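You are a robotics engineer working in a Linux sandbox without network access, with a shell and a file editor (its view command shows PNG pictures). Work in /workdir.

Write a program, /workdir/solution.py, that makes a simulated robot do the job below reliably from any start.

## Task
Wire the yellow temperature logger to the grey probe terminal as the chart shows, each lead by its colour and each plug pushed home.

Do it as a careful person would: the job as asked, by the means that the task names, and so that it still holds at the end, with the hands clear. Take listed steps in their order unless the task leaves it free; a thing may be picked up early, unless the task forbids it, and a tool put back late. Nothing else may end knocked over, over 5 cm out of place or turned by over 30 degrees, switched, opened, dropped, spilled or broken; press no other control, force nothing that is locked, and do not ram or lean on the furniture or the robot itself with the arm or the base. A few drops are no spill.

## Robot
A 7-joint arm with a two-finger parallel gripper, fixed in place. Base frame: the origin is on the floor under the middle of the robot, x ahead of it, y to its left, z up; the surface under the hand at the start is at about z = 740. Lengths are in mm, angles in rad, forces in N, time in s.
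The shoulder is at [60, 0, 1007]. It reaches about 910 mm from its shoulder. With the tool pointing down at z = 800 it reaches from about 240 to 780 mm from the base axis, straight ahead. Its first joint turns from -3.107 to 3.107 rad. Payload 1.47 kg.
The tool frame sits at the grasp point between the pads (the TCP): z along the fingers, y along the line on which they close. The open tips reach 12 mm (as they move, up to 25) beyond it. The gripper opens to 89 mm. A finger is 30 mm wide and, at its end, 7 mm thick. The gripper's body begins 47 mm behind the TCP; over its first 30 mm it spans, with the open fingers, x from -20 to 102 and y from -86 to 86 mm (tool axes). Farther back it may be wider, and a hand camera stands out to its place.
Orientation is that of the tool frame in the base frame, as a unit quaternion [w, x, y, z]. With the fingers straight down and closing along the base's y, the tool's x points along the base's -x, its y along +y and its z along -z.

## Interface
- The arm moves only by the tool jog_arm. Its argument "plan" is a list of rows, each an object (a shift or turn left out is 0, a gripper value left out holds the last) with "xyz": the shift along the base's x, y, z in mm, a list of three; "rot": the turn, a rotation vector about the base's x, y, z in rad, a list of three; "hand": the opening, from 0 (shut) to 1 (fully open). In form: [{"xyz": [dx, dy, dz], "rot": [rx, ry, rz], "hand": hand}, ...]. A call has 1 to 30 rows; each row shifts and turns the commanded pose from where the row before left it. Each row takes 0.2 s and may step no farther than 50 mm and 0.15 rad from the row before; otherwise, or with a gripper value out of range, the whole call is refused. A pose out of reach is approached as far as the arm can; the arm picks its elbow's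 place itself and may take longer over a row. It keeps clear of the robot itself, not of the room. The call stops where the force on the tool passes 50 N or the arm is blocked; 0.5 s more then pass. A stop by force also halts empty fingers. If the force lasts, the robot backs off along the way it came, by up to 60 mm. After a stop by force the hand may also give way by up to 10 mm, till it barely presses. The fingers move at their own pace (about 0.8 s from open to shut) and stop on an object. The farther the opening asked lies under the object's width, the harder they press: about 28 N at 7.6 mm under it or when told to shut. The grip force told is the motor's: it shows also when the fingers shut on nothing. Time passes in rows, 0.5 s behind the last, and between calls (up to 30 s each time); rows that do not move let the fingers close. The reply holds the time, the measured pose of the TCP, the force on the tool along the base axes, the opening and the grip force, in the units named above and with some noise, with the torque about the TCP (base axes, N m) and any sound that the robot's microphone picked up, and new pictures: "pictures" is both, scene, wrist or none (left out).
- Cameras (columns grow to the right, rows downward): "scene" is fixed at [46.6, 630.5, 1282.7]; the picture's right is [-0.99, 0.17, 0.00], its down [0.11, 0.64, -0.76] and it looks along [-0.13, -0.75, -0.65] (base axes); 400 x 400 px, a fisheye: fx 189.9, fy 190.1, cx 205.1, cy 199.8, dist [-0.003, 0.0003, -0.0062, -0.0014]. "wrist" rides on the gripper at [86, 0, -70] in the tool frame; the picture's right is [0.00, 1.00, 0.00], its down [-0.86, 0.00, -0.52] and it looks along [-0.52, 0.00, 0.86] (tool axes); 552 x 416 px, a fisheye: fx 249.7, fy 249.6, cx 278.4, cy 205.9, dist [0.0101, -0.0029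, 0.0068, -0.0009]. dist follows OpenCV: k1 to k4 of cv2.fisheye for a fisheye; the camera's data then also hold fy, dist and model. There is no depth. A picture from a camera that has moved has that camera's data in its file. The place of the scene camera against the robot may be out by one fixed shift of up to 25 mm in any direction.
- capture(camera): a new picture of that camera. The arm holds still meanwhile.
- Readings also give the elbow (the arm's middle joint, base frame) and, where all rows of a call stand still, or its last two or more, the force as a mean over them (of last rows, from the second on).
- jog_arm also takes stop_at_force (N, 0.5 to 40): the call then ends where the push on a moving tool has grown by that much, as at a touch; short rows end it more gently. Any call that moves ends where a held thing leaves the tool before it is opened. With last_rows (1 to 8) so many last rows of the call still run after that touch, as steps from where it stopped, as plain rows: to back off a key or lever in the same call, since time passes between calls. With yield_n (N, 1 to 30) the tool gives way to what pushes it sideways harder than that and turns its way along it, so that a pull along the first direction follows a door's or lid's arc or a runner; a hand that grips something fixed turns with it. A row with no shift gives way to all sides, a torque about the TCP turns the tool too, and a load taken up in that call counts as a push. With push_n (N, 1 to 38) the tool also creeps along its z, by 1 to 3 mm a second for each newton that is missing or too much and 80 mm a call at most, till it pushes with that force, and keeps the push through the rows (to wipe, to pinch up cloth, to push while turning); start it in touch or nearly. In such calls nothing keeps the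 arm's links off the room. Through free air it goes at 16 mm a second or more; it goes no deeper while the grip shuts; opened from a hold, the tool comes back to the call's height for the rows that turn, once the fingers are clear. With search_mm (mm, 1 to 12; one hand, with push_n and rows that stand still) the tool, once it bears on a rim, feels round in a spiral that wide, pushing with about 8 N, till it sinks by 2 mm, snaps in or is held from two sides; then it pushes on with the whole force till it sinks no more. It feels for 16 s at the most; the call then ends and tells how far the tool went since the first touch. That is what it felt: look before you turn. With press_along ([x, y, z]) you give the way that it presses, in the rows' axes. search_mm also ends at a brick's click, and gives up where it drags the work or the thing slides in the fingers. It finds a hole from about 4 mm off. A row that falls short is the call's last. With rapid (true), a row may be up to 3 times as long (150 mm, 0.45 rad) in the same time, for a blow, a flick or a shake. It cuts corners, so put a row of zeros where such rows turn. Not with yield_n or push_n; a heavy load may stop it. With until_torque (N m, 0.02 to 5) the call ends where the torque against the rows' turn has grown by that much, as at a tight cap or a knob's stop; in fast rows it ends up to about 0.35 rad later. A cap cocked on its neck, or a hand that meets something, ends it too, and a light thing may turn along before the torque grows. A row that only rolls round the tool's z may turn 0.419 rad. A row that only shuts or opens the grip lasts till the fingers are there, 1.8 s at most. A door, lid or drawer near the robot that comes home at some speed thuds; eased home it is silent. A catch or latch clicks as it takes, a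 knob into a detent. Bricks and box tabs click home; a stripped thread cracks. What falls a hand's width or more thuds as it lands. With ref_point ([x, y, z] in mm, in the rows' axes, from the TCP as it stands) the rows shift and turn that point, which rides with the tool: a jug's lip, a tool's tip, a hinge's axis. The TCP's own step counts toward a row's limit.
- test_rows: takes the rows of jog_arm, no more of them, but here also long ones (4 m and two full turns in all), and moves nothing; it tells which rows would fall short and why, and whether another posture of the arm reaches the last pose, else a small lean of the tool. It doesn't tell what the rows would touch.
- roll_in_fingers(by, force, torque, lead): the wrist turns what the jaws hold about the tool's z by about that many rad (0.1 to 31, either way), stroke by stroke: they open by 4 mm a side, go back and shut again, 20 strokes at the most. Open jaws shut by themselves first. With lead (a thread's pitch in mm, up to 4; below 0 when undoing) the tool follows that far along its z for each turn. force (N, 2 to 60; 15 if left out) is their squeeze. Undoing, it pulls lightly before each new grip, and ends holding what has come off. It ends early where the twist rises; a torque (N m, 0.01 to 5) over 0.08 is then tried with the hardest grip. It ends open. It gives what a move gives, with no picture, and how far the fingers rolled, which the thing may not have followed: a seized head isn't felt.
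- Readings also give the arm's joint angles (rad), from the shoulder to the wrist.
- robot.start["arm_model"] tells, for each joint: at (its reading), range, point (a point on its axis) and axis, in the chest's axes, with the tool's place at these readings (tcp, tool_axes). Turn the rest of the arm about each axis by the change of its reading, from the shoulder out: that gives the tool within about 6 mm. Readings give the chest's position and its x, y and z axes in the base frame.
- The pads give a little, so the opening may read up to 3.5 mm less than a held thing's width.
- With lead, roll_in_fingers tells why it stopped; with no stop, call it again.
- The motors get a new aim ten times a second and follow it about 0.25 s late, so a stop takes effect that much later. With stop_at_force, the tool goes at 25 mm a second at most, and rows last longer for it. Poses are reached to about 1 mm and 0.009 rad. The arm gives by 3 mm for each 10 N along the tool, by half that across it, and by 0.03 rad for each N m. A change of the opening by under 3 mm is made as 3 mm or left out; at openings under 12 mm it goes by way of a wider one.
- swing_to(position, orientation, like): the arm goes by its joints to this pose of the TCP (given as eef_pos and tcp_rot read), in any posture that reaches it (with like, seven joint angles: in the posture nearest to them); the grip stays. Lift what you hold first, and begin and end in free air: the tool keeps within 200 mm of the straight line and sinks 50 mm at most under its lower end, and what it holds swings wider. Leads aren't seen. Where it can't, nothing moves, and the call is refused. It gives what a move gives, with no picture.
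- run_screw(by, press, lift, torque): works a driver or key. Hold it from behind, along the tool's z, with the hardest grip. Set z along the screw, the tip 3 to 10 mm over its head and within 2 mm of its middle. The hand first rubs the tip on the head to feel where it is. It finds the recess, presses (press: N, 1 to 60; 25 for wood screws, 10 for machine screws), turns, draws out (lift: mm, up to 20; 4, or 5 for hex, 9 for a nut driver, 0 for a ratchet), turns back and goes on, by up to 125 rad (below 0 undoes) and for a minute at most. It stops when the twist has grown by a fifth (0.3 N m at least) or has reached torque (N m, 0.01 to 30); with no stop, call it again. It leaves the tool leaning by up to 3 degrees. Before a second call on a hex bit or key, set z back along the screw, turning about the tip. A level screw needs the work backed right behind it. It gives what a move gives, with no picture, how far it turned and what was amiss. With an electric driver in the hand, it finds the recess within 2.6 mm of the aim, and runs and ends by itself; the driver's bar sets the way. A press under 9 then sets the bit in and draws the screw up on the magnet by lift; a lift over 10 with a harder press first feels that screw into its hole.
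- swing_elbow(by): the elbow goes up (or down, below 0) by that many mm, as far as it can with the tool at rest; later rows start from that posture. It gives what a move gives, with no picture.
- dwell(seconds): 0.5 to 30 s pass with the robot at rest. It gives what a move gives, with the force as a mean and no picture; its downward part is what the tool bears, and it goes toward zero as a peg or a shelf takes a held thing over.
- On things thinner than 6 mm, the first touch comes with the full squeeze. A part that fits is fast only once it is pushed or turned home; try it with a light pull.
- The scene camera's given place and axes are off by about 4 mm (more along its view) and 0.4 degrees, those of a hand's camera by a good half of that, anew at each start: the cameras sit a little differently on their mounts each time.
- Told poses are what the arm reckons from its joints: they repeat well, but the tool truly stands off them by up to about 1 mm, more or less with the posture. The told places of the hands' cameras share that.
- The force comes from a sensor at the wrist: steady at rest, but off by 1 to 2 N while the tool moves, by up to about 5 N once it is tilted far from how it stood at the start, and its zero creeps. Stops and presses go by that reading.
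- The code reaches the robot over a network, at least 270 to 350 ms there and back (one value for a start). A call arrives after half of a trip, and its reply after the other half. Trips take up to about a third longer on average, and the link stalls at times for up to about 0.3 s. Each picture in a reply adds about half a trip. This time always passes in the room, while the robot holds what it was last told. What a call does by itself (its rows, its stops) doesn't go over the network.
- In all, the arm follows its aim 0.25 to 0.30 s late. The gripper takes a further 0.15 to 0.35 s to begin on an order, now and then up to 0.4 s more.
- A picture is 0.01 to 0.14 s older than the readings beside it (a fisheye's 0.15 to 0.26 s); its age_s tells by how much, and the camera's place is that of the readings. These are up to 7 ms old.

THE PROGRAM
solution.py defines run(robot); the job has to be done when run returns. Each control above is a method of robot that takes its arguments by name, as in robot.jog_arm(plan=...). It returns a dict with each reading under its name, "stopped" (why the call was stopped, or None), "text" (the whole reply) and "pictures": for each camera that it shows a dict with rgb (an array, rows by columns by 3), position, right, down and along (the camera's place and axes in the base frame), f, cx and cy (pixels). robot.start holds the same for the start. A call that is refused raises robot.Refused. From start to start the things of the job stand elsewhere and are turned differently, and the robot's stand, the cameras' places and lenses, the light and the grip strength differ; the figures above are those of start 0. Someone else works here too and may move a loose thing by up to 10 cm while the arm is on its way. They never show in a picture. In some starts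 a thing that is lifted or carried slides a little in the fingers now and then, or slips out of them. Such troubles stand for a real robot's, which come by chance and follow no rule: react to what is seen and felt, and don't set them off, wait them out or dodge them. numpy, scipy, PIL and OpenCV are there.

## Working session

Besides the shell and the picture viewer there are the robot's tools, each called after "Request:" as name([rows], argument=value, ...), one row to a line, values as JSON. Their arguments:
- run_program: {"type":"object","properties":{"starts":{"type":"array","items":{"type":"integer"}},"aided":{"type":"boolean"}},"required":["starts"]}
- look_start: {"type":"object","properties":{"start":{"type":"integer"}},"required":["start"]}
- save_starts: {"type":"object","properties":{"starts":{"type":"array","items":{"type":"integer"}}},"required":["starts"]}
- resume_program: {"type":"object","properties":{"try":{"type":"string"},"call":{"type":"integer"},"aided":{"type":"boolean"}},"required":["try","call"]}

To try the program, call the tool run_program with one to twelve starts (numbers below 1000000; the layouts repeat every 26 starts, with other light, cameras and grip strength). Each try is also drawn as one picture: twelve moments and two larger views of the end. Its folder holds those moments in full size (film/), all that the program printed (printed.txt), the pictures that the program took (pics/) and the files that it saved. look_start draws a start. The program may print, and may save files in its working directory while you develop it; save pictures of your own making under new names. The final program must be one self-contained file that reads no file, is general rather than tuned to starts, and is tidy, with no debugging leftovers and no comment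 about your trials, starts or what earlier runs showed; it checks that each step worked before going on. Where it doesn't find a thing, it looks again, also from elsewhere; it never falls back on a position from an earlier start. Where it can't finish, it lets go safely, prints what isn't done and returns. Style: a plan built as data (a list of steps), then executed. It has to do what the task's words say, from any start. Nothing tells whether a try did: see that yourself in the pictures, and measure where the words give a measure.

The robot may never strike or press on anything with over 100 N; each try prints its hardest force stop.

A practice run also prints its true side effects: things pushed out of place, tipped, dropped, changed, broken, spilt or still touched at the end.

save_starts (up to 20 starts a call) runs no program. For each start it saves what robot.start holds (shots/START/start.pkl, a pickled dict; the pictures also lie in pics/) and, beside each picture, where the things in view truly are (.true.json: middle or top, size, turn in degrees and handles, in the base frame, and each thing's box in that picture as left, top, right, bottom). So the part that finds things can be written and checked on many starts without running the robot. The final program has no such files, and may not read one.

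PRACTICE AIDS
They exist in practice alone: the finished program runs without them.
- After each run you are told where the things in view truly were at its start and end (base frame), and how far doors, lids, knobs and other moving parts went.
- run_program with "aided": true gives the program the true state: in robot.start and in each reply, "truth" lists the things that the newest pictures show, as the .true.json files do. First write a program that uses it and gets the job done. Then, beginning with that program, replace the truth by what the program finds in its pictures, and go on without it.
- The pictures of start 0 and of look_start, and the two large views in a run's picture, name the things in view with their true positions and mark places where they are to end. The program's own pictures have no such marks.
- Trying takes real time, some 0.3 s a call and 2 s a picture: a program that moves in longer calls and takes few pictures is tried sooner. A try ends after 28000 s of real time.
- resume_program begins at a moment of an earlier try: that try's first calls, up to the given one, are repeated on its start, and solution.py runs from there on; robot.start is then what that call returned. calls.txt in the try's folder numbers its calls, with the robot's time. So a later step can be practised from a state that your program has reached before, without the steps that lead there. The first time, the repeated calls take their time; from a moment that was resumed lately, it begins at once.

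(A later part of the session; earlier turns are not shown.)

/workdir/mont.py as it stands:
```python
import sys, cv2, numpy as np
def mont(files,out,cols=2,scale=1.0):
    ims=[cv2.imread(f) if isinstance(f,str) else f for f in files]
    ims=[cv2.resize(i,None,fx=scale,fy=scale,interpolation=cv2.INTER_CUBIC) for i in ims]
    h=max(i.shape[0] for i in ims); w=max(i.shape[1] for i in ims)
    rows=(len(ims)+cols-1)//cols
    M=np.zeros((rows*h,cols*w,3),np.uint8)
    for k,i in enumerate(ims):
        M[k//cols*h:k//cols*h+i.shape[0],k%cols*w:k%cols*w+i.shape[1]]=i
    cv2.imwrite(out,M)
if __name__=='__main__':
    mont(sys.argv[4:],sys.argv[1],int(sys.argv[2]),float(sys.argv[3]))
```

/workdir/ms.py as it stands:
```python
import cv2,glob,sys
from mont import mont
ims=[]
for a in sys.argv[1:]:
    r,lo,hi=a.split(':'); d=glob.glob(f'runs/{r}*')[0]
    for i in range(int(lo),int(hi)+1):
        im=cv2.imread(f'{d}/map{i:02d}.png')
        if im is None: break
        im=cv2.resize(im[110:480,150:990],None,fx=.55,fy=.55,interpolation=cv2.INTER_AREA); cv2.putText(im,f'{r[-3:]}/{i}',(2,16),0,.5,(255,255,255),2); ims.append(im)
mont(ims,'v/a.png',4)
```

View /workdir/v/a.png

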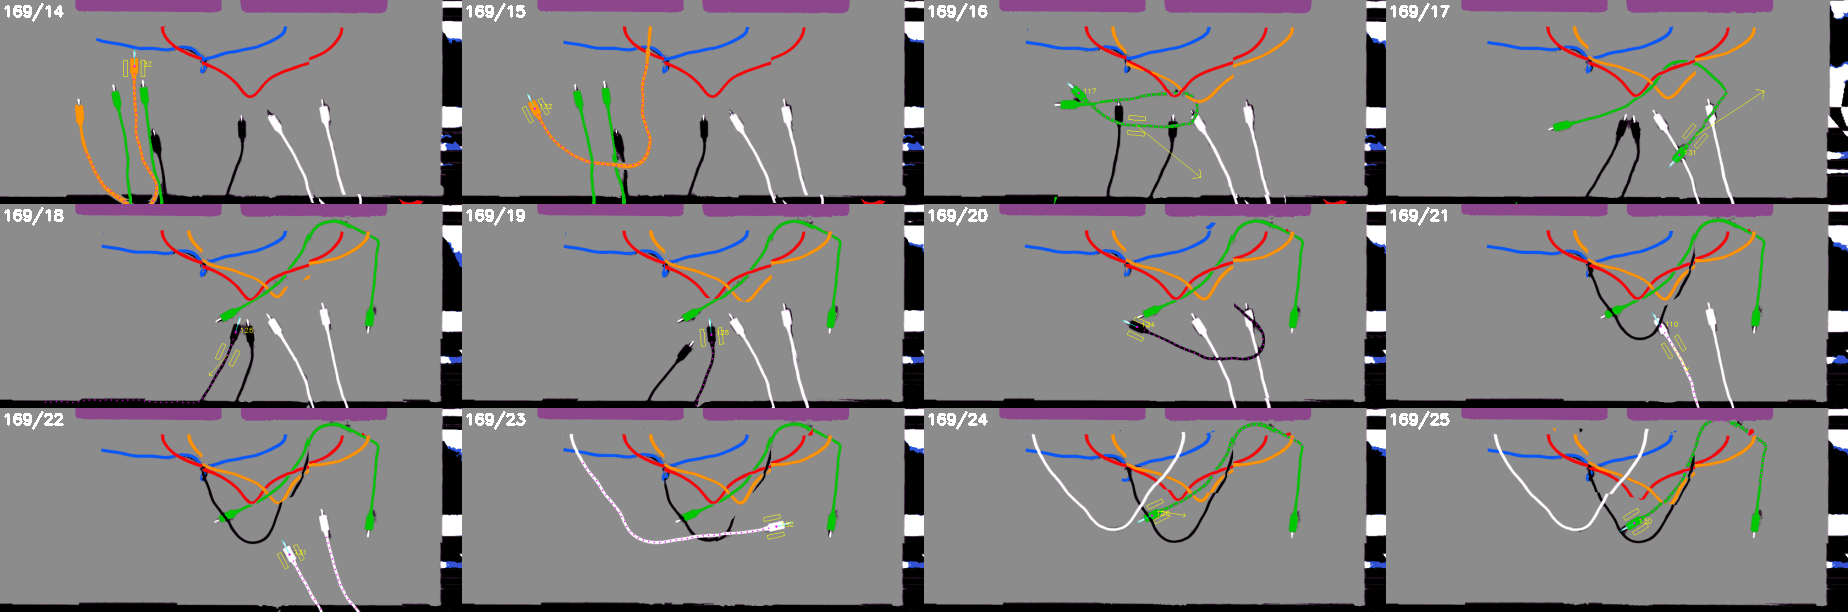

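```bash
cd /workdir && grep -n "" runs/027_start168/log.txt | awk -F'#' '{split($2,a," "); if (a[1]>=608 && a[1]<=712 || $0 ~ /!!|REFUSED/) print}' | cut -d: -f2- | grep -v picture | cut -c1-170 | head -100; python3 ms.py 027_start168:0:27
```

```text
   REFUSED swing it found no way there; nothing moved
   REFUSED swing it found no way there; nothing moved
!! tug: the fingers came down on a cord
   #609 t=1461 rows=swing  -> [-190.9  130.4   92.2] w=88.8/0 el=11 F=[-0.5 -0.1 -1.2]   
   REFUSED swing it found no way there; nothing moved
   #611 t=1465 rows=9  -> [-239.2  308.1   93.6] w=88.8/0 el=6 F=[-0.5 -0.1 -0.6]   
   #613 t=1468 rows=4  -> [-180.8  278.3   93.7] w=20.4/0 el=-14 F=[-0.2 -0.2 -0.8]   
   #614 t=1470 rows=4  -> [-181.3  278.1   38.1] w=20.4/0 el=-17 F=[-0.2  0.  -0.7]   
   #615 t=1474 rows=13 stop_at_force=4 -> [-181.1  278.8   -9.9] w=20.4/0 el=-20 F=[-0.4 -0.1 -0.8]   
   #616 t=1477 rows=16 stop_at_force=2.5 -> [-181.3  278.2  -16.8] w=20.4/0 el=-21 F=[-0.4 -0.3 -0.6]  STOP stopped in row 12: the force on the tool chan 
   #617 t=1478 rows=2  -> [-181.3  278.2  -16.8] w=20.4/0 el=-21 F=[-0.3 -0.3 -0.8]   
   #618 t=1480 rows=3  -> [-181.3  278.1  -15.9] w=3.0/28 el=-21 F=[-0.2 -0.2 -0.8]   
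   #619 t=1484 rows=10 stop_at_force=3 -> [-231.1  288.8   -1.7] w=3.0/28 el=-18 F=[ 0.   0.  -0.9]   
   #620 t=1486 rows=7 stop_at_force=2.5 -> [-230.8  288.5  -14. ] w=3.0/28 el=-18 F=[-0.1 -0.3 -0.7]   
   #621 t=1488 rows=3  -> [-230.8  288.6  -14. ] w=19.6/0 el=-18 F=[-0.2 -0.1 -0.7]   
   #622 t=1494 rows=19 stop_at_force=5 -> [-230.8  288.4   93.6] w=19.6/0 el=-15 F=[-0.2  0.  -0.9]   
   #623 t=1496 rows=swing  -> [-190.1  131.1   93.1] w=19.6/0 el=10 F=[-0.5  0.  -0.9]   
   #624 t=1498 rows=3  -> [-190.   131.    93.2] w=88.4/0 el=10 F=[-0.7 -0.  -0.8]   
   #626 t=1502 rows=swing  -> [ -1.1 166.5  93.1] w=88.4/0 el=3 F=[-0.9 -0.1 -0.8]   
   #628 t=1504 rows=swing  -> [189.1 166.6  92.7] w=88.4/0 el=-11 F=[-0.7 -0.1 -0.6]   
   #630 t=1507 rows=swing  -> [389.2 161.8  93.1] w=88.4/0 el=0 F=[-0.8 -0.2 -0.7]   
   #632 t=1511 rows=swing  -> [-159.8  343.6   92.6] w=88.4/0 el=-7 F=[ 0.  -0.1 -0.9]   
   REFUSED swing it found no way there; nothing moved
   #634 t=1518 rows=21  -> [-264.6  312.1   92.8] w=88.4/0 el=0 F=[-0.5 -0.2 -0.9]   
   #635 t=1519 rows=4  -> [-265.   312.2   93.3] w=88.4/0 el=0 F=[-0.6  0.  -0.8]  STOP stopped in row 2: the arm was blocked (arm ne 
!! choose_grasp: the arm did not get to [-146.  568.  876.]: stopped in row 2: the arm was blocked (arm near the robot's body); the commanded pose is now the measured one
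   #636 t=1522 rows=swing  -> [-191.   130.7   93.5] w=88.4/0 el=9 F=[-0.7  0.  -0.5]   
   #638 t=1524 rows=swing  -> [ -0.8 166.3  93. ] w=88.4/0 el=3 F=[-0.6 -0.1 -0.9]   
   #640 t=1527 rows=swing  -> [189.7 166.7  93.1] w=88.4/0 el=-10 F=[-0.8  0.1 -0.7]   
   #642 t=1530 rows=swing  -> [389.  162.1  93.4] w=88.4/0 el=1 F=[-0.6 -0.1 -0.7]   
   REFUSED swing it found no way there; nothing moved
   #644 t=1538 rows=19  -> [-281.7  306.7   92.9] w=88.4/0 el=-12 F=[-0.6 -0.1 -0.4]   
   #646 t=1542 rows=4  -> [-222.8  285.8   93.8] w=19.6/0 el=-37 F=[-0.2 -0.1 -0.7]   
   #647 t=1543 rows=4  -> [-222.8  285.9   37.9] w=19.6/0 el=-42 F=[-0.3 -0.2 -0.8]   
   #648 t=1547 rows=13 stop_at_force=4 -> [-223.4  286.2  -10.4] w=19.6/0 el=-45 F=[-0.3 -0.2 -0.7]   
   #649 t=1550 rows=15 stop_at_force=2.5 -> [-223.7  285.7  -16.8] w=19.6/0 el=-46 F=[-0.1 -0.4 -0.4]  STOP stopped in row 13: the force on the tool chan 
   #650 t=1552 rows=2  -> [-223.7  285.7  -16.8] w=19.6/0 el=-46 F=[-0.2 -0.2 -0.6]   
   #651 t=1553 rows=3  -> [-223.7  285.5  -15.9] w=3.0/28 el=-45 F=[-0.1 -0.2 -0.8]   
   #652 t=1557 rows=10 stop_at_force=3 -> [-262.8  316.5   -2.4] w=3.0/28 el=-51 F=[-0.2 -0.2 -1.2]   
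   #653 t=1559 rows=7 stop_at_force=2.5 -> [-262.3  316.5  -13. ] w=3.0/28 el=-51 F=[-0.5 -0.2 -0.7]   
   #654 t=1561 rows=3  -> [-262.3  316.5  -13. ] w=19.6/0 el=-51 F=[-0.2 -0.2 -0.8]   
   #655 t=1567 rows=19 stop_at_force=5 -> [-262.2  316.5   93.4] w=19.6/0 el=-42 F=[-0.2  0.1 -1. ]   
   #656 t=1570 rows=swing  -> [-190.6  131.2   93.4] w=19.6/0 el=10 F=[-0.8 -0.2 -0.6]   
   #657 t=1572 rows=3  -> [-190.5  131.2   93.3] w=88.8/0 el=10 F=[-0.8 -0.2 -0.8]   
   #659 t=1575 rows=swing  -> [ -0.1 167.3  93.3] w=88.8/0 el=3 F=[-0.6  0.1 -0.7]   
   #661 t=1578 rows=swing  -> [190.2 166.6  93.2] w=88.8/0 el=-10 F=[-0.9  0.  -0.8]   
   #663 t=1580 rows=swing  -> [389.3 162.3  92.9] w=88.8/0 el=1 F=[-0.8 -0.2 -0.9]   
   #665 t=1584 rows=swing  -> [-218.4  365.    92.9] w=88.8/0 el=-8 F=[-0.4 -0.1 -0.8]   
   #667 t=1590 rows=swing  -> [-209.3  320.2   93. ] w=88.8/0 el=13 F=[-0.8 -0.3 -0.8]   
   #669 t=1593 rows=4  -> [-164.3  253.8   93.3] w=21.5/0 el=-6 F=[-0.1 -0.2 -0.6]   
   #670 t=1594 rows=4  -> [-164.   254.    38.9] w=21.5/0 el=-8 F=[-0.4 -0.1 -1. ]   
   #671 t=1598 rows=13 stop_at_force=4 -> [-165.6  252.5   -3.2] w=21.5/0 el=-10 F=[-0.1 -0.4 -0.1]  STOP stopped in row 13: the force on the tool chan 
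!! pick: the fingers came down on something
   #672 t=1600 rows=3  -> [-165.6  252.4   -3.1] w=27.8/0 el=-10 F=[-0.2 -0.2 -0.7]   
   #673 t=1605 rows=18 stop_at_force=5 -> [-165.   252.9   93.8] w=27.8/0 el=-8 F=[-0.2 -0.2 -1. ]   
   #674 t=1606 rows=swing  -> [-190.8  130.6   92.8] w=27.8/0 el=9 F=[-0.8 -0.4 -0.9]   
   #675 t=1609 rows=3  -> [-190.5  130.8   92.8] w=88.8/0 el=9 F=[-0.8 -0.1 -0.8]   
   #677 t=1612 rows=swing  -> [ -0.5 166.6  93.1] w=88.8/0 el=3 F=[-0.9 -0.2 -0.9]   
   #679 t=1615 rows=swing  -> [188.7 166.   92.9] w=88.8/0 el=-11 F=[-0.7  0.1 -1. ]   
   #681 t=1618 rows=swing  -> [389.1 162.1  93.1] w=88.8/0 el=1 F=[-0.9 -0.4 -0.7]   
   REFUSED swing it found no way there; nothing moved
   #683 t=1625 rows=18  -> [-263.6  336.6   92.9] w=88.8/0 el=-41 F=[-0.7 -0.1 -0.7]   
   #685 t=1632 rows=swing  -> [-263.1  320.1   93.7] w=88.8/0 el=-22 F=[-0.1 -0.3 -0.7]   
   REFUSED swing it found no way there; nothing moved
   #687 t=1638 rows=20  -> [-203.9  323.1   93.1] w=88.8/0 el=17 F=[-0.7 -0.1 -0.8]   
   #689 t=1641 rows=4  -> [-169.7  262.5   93.8] w=21.1/0 el=-1 F=[-0.2  0.1 -0.6]   
   #690 t=1643 rows=4  -> [-169.6  262.8   37.2] w=21.1/0 el=-2 F=[-0.3 -0.1 -0.9]   
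   #691 t=1646 rows=13 stop_at_force=4 -> [-170.3  261.9   -3. ] w=21.1/0 el=-2 F=[-0.2 -0.1 -0.5]  STOP stopped in row 13: the force on the tool chan 
!! tug: the fingers came down on something
   #692 t=1648 rows=3  -> [-170.4  261.9   -3. ] w=27.4/0 el=-2 F=[-0.2 -0.1 -0.7]   
   #693 t=1653 rows=18 stop_at_force=5 -> [-170.5  261.6   93.8] w=27.4/0 el=-3 F=[-0.4 -0.1 -0.8]   
   #694 t=1656 rows=swing  -> [-191.1  131.2   93.4] w=27.4/0 el=10 F=[-0.7  0.  -0.8]   
   #695 t=1658 rows=3  -> [-191.1  131.1   93.5] w=88.8/0 el=10 F=[-0.7 -0.1 -0.8]   
   #697 t=1661 rows=swing  -> [ -0.9 166.1  92.8] w=88.8/0 el=3 F=[-0.7 -0.1 -0.6]   
   #699 t=1664 rows=swing  -> [189.7 166.7  92.7] w=88.8/0 el=-11 F=[-0.5 -0.2 -1. ]   
   #701 t=1666 rows=swing  -> [389.6 162.1  92.7] w=88.8/0 el=1 F=[-0.6 -0.1 -0.6]   
   REFUSED swing it found no way there; nothing moved
   #703 t=1674 rows=18  -> [-263.2  338.6   92.8] w=88.8/0 el=-42 F=[-0.9 -0.2 -0.9]   
   #705 t=1681 rows=swing  -> [-294.6  312.    93.5] w=88.8/0 el=-26 F=[ 0.1 -0.2 -0.9]   
   REFUSED swing it found no way there; nothing moved
   #707 t=1687 rows=21  -> [-203.   315.4   93.1] w=88.8/0 el=19 F=[-0.7  0.2 -0.6]   
   #708 t=1688 rows=2  -> [-198.3  316.1   92.9] w=88.8/0 el=21 F=[-0.8  0.2 -0.8]   
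   #710 t=1691 rows=4  -> [-164.3  253.6   93.3] w=21.5/0 el=3 F=[-0.2 -0.1 -0.9]   
   #711 t=1693 rows=4  -> [-165.1  253.6   39.6] w=21.5/0 el=5 F=[-0.2  0.1 -0.7]   
   #712 t=1696 rows=14 stop_at_force=4 -> [-165.1  253.5   -3.2] w=21.5/0 el=4 F=[ 0.  -0.2 -0.4]  STOP stopped in row 14: the force on the tool chan 
!! pick: the fingers came down on something
   REFUSED swing it found no way there; nothing moved
   REFUSED swing it found no way there; nothing moved
!! pick: the fingers came down on something
   REFUSED swing it found no way there; nothing moved
!! pick: the fingers came down on something
   REFUSED swing it found no way there; nothing moved
!! pick: the fingers came down on something
   REFUSED swing it found no way there; nothing moved
!! pick: the fingers came down on something
   REFUSED swing it found no way there; nothing moved
!! pick: the fingers came down on something
   REFUSED swing it found no way there; nothing moved
!! pick: the fingers came down on something
   REFUSED swing it found no way there; nothing moved
```

View /workdir/v/a.png

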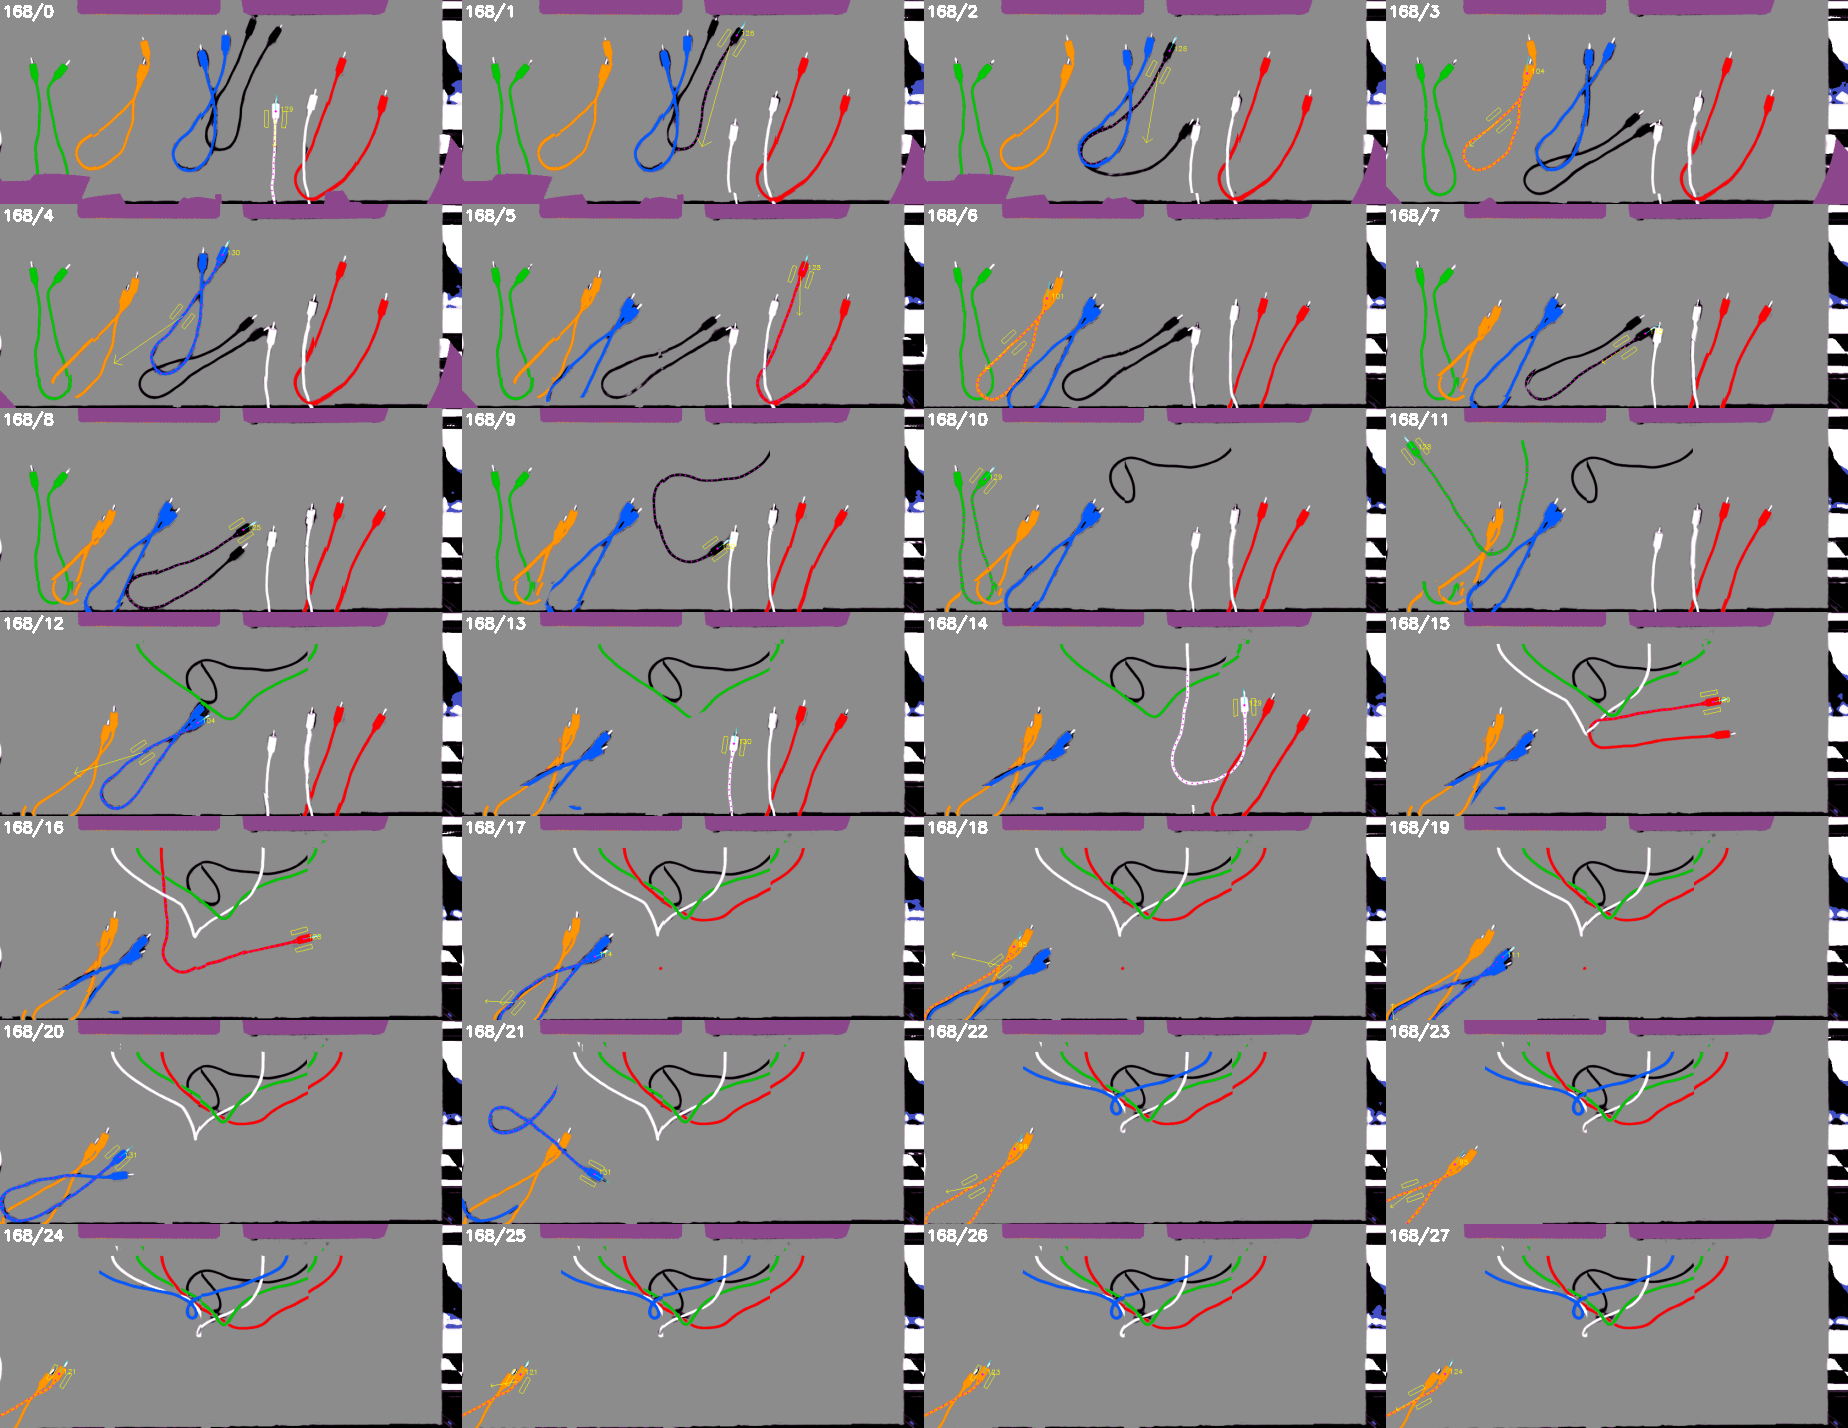

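View /workdir/runs/027_start168/film.png

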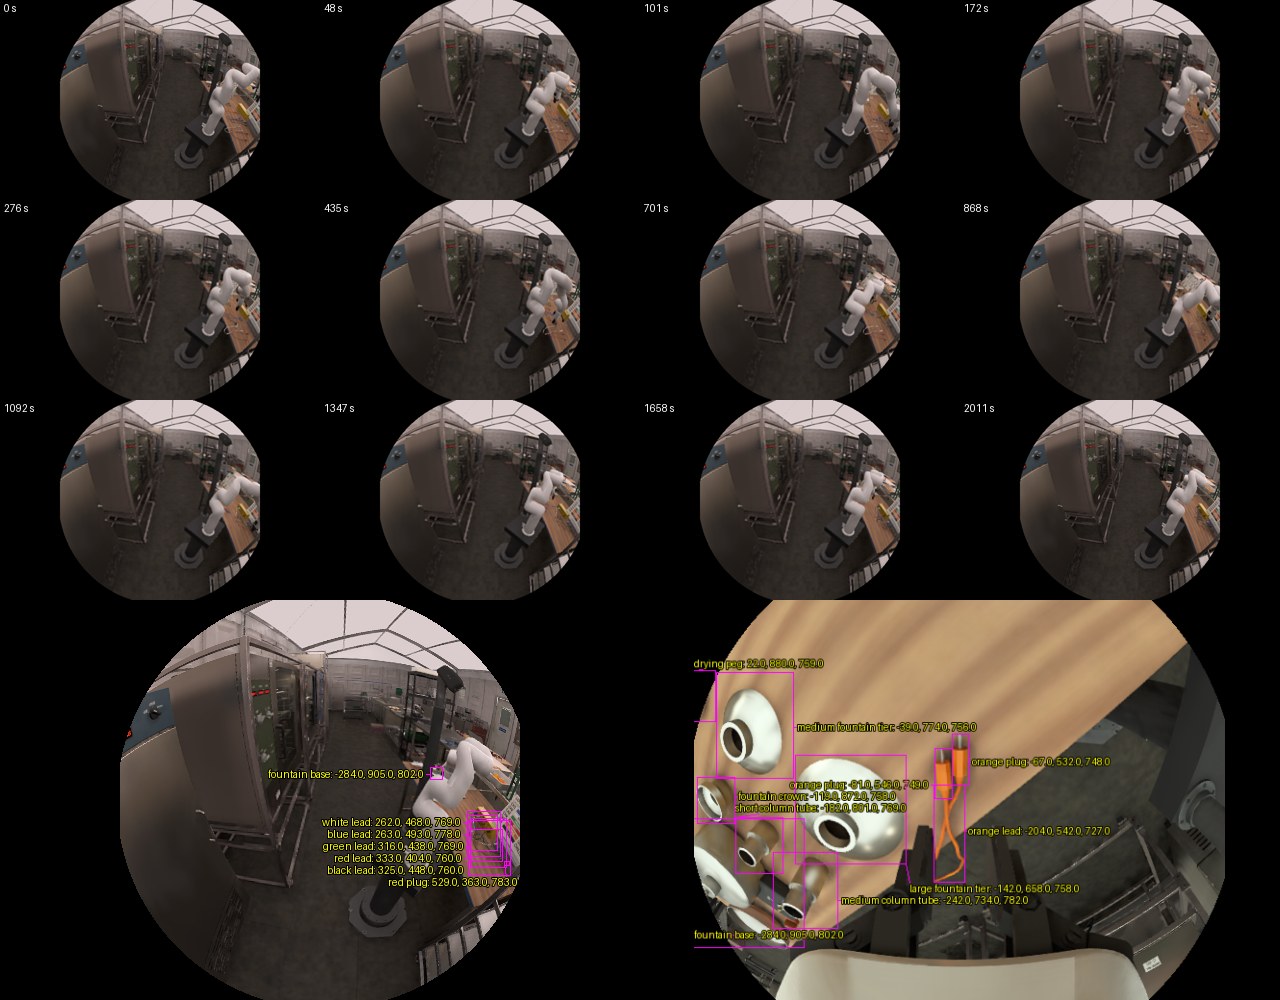

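```bash
cd /workdir && python3 ms.py 027_start167:9:28; awk -F'#' '{split($2,a," "); if (a[1]>=318 && a[1]<=330 || a[1]>=376 && a[1]<=405 || a[1]>=631 && a[1]<=655 ) print}' runs/027_start167/log.txt | grep -v picture | cut -c1-130
```

```text
   #319 t=765 rows=4  -> [269.6 165.9  91. ] w=21.6/0 el=10 F=[ 0.4 -0.1 -0.2]   
   #320 t=767 rows=4  -> [269.2 165.1  38.1] w=21.6/0 el=13 F=[ 0.4 -0.1  0. ]   
   #321 t=771 rows=14 stop_at_force=4 -> [269.4 164.4 -10. ] w=21.6/0 el=15 F=[ 2.  -0.2  1.1]   
   #322 t=774 rows=12 stop_at_force=2.5 -> [269.7 164.9 -14.2] w=21.6/1 el=15 F=[2.6 0.1 1.6]  STOP stopped in row 10: the force o
   #323 t=775 rows=2  -> [268.8 165.2 -13.7] w=21.6/0 el=14 F=[ 1.7 -0.2  0.9]   
   #324 t=777 rows=3  -> [268.9 163.8 -12.7] w=14.4/28 el=14 F=[ 2.6 -0.2  1. ]   
   #325 t=779 rows=15 stop_at_force=7 -> [261.6 167.9  -1.9] w=14.4/28 el=13 F=[ 4.  -0.7  0.5]  STOP stopped in row 3: the force 
   #326 t=780 rows=21 stop_at_force=8 -> [256.4 169.1   2.9] w=14.4/28 el=13 F=[ 4.7 -1.   0.8]  STOP stopped in row 3: the force 
   #327 t=782 rows=6 stop_at_force=3 -> [256.6 166.5  -6.8] w=14.4/28 el=13 F=[ 3.5 -0.8  0.7]  STOP stopped in row 6: the force o
   #328 t=784 rows=3  -> [256.5 167.5  -7.4] w=21.6/0 el=13 F=[ 1.2 -0.3  0.3]   
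   #329 t=789 rows=18 stop_at_force=5 -> [256.7 167.3  91.1] w=21.6/0 el=8 F=[ 0.4 -0.4 -0.3]   
   #330 t=792 rows=swing  -> [391.8 166.   91.2] w=21.6/0 el=1 F=[ 0.3 -0.4  0. ]   
   #376 t=902 rows=4  -> [259.4 163.7  91.1] w=21.6/0 el=13 F=[ 0.4 -0.3  0. ]   
   #377 t=903 rows=4  -> [260.3 164.2  37.4] w=21.6/0 el=15 F=[ 0.2 -0.1  0.2]   
   #378 t=907 rows=13 stop_at_force=4 -> [260.6 164.1 -10.3] w=21.6/0 el=23 F=[-0.1 -0.2  0.1]   
   #379 t=910 rows=12 stop_at_force=2.5 -> [260.9 163.4 -14.7] w=21.6/1 el=23 F=[ 0.8 -0.4  1.5]  STOP stopped in row 12: the forc
   #380 t=911 rows=2  -> [260.9 163.3 -14.4] w=21.6/0 el=23 F=[ 0.8 -0.3  0.6]   
   #381 t=913 rows=3  -> [261.2 163.4 -14.2] w=14.4/28 el=23 F=[ 0.6 -0.4  0.7]   
   #382 t=923 rows=20 stop_at_force=7 -> [199.8  62.9  53.5] w=14.4/28 el=-4 F=[ 0.2 -0.5 -0.4]   
   #384 t=926 rows=9 stop_at_force=8 -> [199.7  44.1  21.7] w=14.4/28 el=-5 F=[ 0.3 -0.5 -0.3]   
   #385 t=928 rows=3 stop_at_force=8 -> [200.4  39.2  22.3] w=14.4/28 el=-5 F=[ 0.1 -0.4 -0.1]   
   #386 t=931 rows=25 stop_at_force=4 -> [200.6  29.3  22.4] w=14.4/28 el=-5 F=[ 0.  -0.2 -0.4]  STOP stopped in row 14: the force
   #387 t=934 rows=8 push_n=10 yield_n=1 -> [200.8  28.9  20.7] w=14.4/28 el=-5 F=[-9.5 -1.2  1. ]   
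   #388 t=935 rows=6 stop_at_force=1 -> [200.7  28.9  20.6] w=14.4/28 el=-5 F=[-0.3 -0.3 -0.3]  STOP stopped in row 2: the force o
   #389 t=938 rows=10 stop_at_force=18 -> [200.9  45.2  20.4] w=14.4/28 el=-4 F=[ 0.3 -0.3  0. ]   
   #390 t=940 rows=4 stop_at_force=8 -> [199.7  51.2  15.9] w=14.4/28 el=-9 F=[ 0.3 -0.5  0.1]   
   #391 t=941 rows=3 stop_at_force=8 -> [199.9  46.5  15.9] w=14.4/28 el=-9 F=[ 0.2 -0.6  0. ]   
   #392 t=945 rows=25 stop_at_force=4 -> [199.9  32.7  15.1] w=14.4/28 el=-8 F=[-0.3 -0.6  0. ]  STOP stopped in row 17: the force
   #393 t=948 rows=8 push_n=10 yield_n=1 -> [200.   32.4  12.9] w=14.4/28 el=-8 F=[-9.3 -0.8  0.8]   
   #394 t=950 rows=8 push_n=18 yield_n=1 -> [199.9  31.5  11.1] w=14.4/28 el=-7 F=[-16.6  -1.3   0.8]   
   #395 t=952 rows=6 stop_at_force=1 -> [200.3  31.5  10.3] w=14.4/28 el=-7 F=[ 0.2 -0.6  0.2]  STOP stopped in row 3: the force o
   #396 t=954 rows=3  -> [200.1  31.3  10.8] w=22.3/0 el=-7 F=[ 0.3 -0.5 -0. ]   
   #397 t=956 rows=5  -> [200.4  55.4  20.4] w=22.3/0 el=-3 F=[ 0.3 -0.5 -0.3]   
   #398 t=957 rows=2  -> [200.6  55.4  20.5] w=22.3/0 el=-5 F=[ 0.4 -0.2 -0.2]   
   #399 t=959 rows=3  -> [200.6  55.5  20.4] w=8.9/0 el=-5 F=[ 0.4 -0.3 -0.2]   
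   #400 t=964 rows=22 stop_at_force=5 -> [198.7  34.2  20.1] w=8.9/0 el=-6 F=[ 0.3 -0.2 -0.3]   
   #401 t=966 rows=6 stop_at_force=1 -> [198.7  28.   20.6] w=8.9/0 el=-4 F=[ 0.2 -0.3 -0.1]   
   #402 t=968 rows=3  -> [198.8  32.7  20.5] w=8.9/0 el=-5 F=[ 0.2 -0.2 -0.3]   
   #403 t=970 rows=3  -> [198.8  32.7  20.5] w=22.8/0 el=-5 F=[ 0.2 -0.2 -0.3]   
   #404 t=972 rows=3  -> [198.8  32.7  20.5] w=28.8/0 el=-5 F=[ 0.2 -0.1 -0.3]   
   #405 t=976 rows=13 stop_at_force=5 -> [198.9  33.1  91.7] w=28.8/0 el=-5 F=[-0.2 -0.5 -0.2]   
   #631 t=1486 rows=4  -> [164.4 137.3  91.1] w=21.1/0 el=0 F=[-0.2  0.1 -0.5]   
   #632 t=1487 rows=4  -> [163.8 137.6  37.8] w=21.1/0 el=1 F=[-0.3 -0.2 -0.7]   
   #633 t=1491 rows=14 stop_at_force=4 -> [163.6 137.  -10.2] w=21.1/0 el=-0 F=[ 0.1 -0.2 -0.5]   
   #634 t=1494 rows=12 stop_at_force=2.5 -> [163.9 137.  -14.7] w=21.1/0 el=-0 F=[-0.3  0.2  0.3]  STOP stopped in row 11: the for
   #635 t=1496 rows=2  -> [163.9 137.  -14.6] w=21.1/0 el=-0 F=[-0.2  0.  -0.4]   
   #636 t=1498 rows=3  -> [164.  137.  -14.5] w=14.4/28 el=-0 F=[ 0.  -0.2 -0.3]   
   #637 t=1506 rows=14 stop_at_force=7 -> [199.8  63.4  52.8] w=14.4/28 el=7 F=[-0.6  0.1 -0.7]   
   #639 t=1510 rows=9 stop_at_force=8 -> [200.4  43.   21.2] w=14.4/28 el=6 F=[-0.2  0.1 -0.5]   
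   #640 t=1511 rows=3 stop_at_force=8 -> [200.6  39.5  22.1] w=14.4/28 el=6 F=[-0.5  0.  -0.5]   
   #641 t=1515 rows=25 stop_at_force=4 -> [199.8  27.2  21.8] w=14.4/28 el=6 F=[-0.5 -0.2 -0.9]  STOP stopped in row 15: the force
   #642 t=1518 rows=8 push_n=10 yield_n=1 -> [200.2  22.3  22.3] w=14.4/28 el=6 F=[-7.5 -0.3  1.1]   
   #643 t=1520 rows=8 push_n=18 yield_n=1 -> [200.   20.7  21.8] w=14.4/28 el=6 F=[-15.8  -1.    1.6]   
   #644 t=1522 rows=6 stop_at_force=1 -> [200.   20.7  21.9] w=14.4/28 el=6 F=[-0.5  0.  -0.4]  STOP stopped in row 2: the force o
   #645 t=1523 rows=3  -> [200.   20.7  21.9] w=22.3/0 el=6 F=[-0.1 -0.2 -0.6]   
   #646 t=1526 rows=6  -> [200.2  55.9  19.9] w=22.3/0 el=7 F=[-0.3 -0.3 -0.6]   
   #647 t=1527 rows=2  -> [200.   55.8  19.9] w=22.3/0 el=7 F=[-0.3 -0.1 -0.6]   
   #648 t=1529 rows=3  -> [200.   55.8  20. ] w=8.4/0 el=7 F=[-0.2 -0.  -0.7]   
   #649 t=1534 rows=22 stop_at_force=5 -> [199.7  33.3  20.4] w=8.4/0 el=6 F=[-0.5 -0.2 -0.5]   
   #650 t=1536 rows=6 stop_at_force=1 -> [199.1  27.1  20.5] w=8.4/0 el=5 F=[-0.2  0.  -0.7]   
   #651 t=1538 rows=3  -> [199.   32.4  20.1] w=8.4/0 el=6 F=[ 0.  -0.1 -0.6]   
   #652 t=1540 rows=3  -> [199.   32.3  20.2] w=22.3/0 el=6 F=[-0.1 -0.1 -0.5]   
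   #653 t=1541 rows=3  -> [199.1  32.3  20.2] w=28.3/0 el=6 F=[-0.1 -0.1 -0.5]   
   #654 t=1545 rows=13 stop_at_force=5 -> [198.9  32.4  91.4] w=28.3/0 el=6 F=[ 0.  -0.2 -0.6]   
   #655 t=1547 rows=swing  -> [392.1 166.3  91.3] w=28.3/0 el=-1 F=[-0.2  0.  -0.7]   
```

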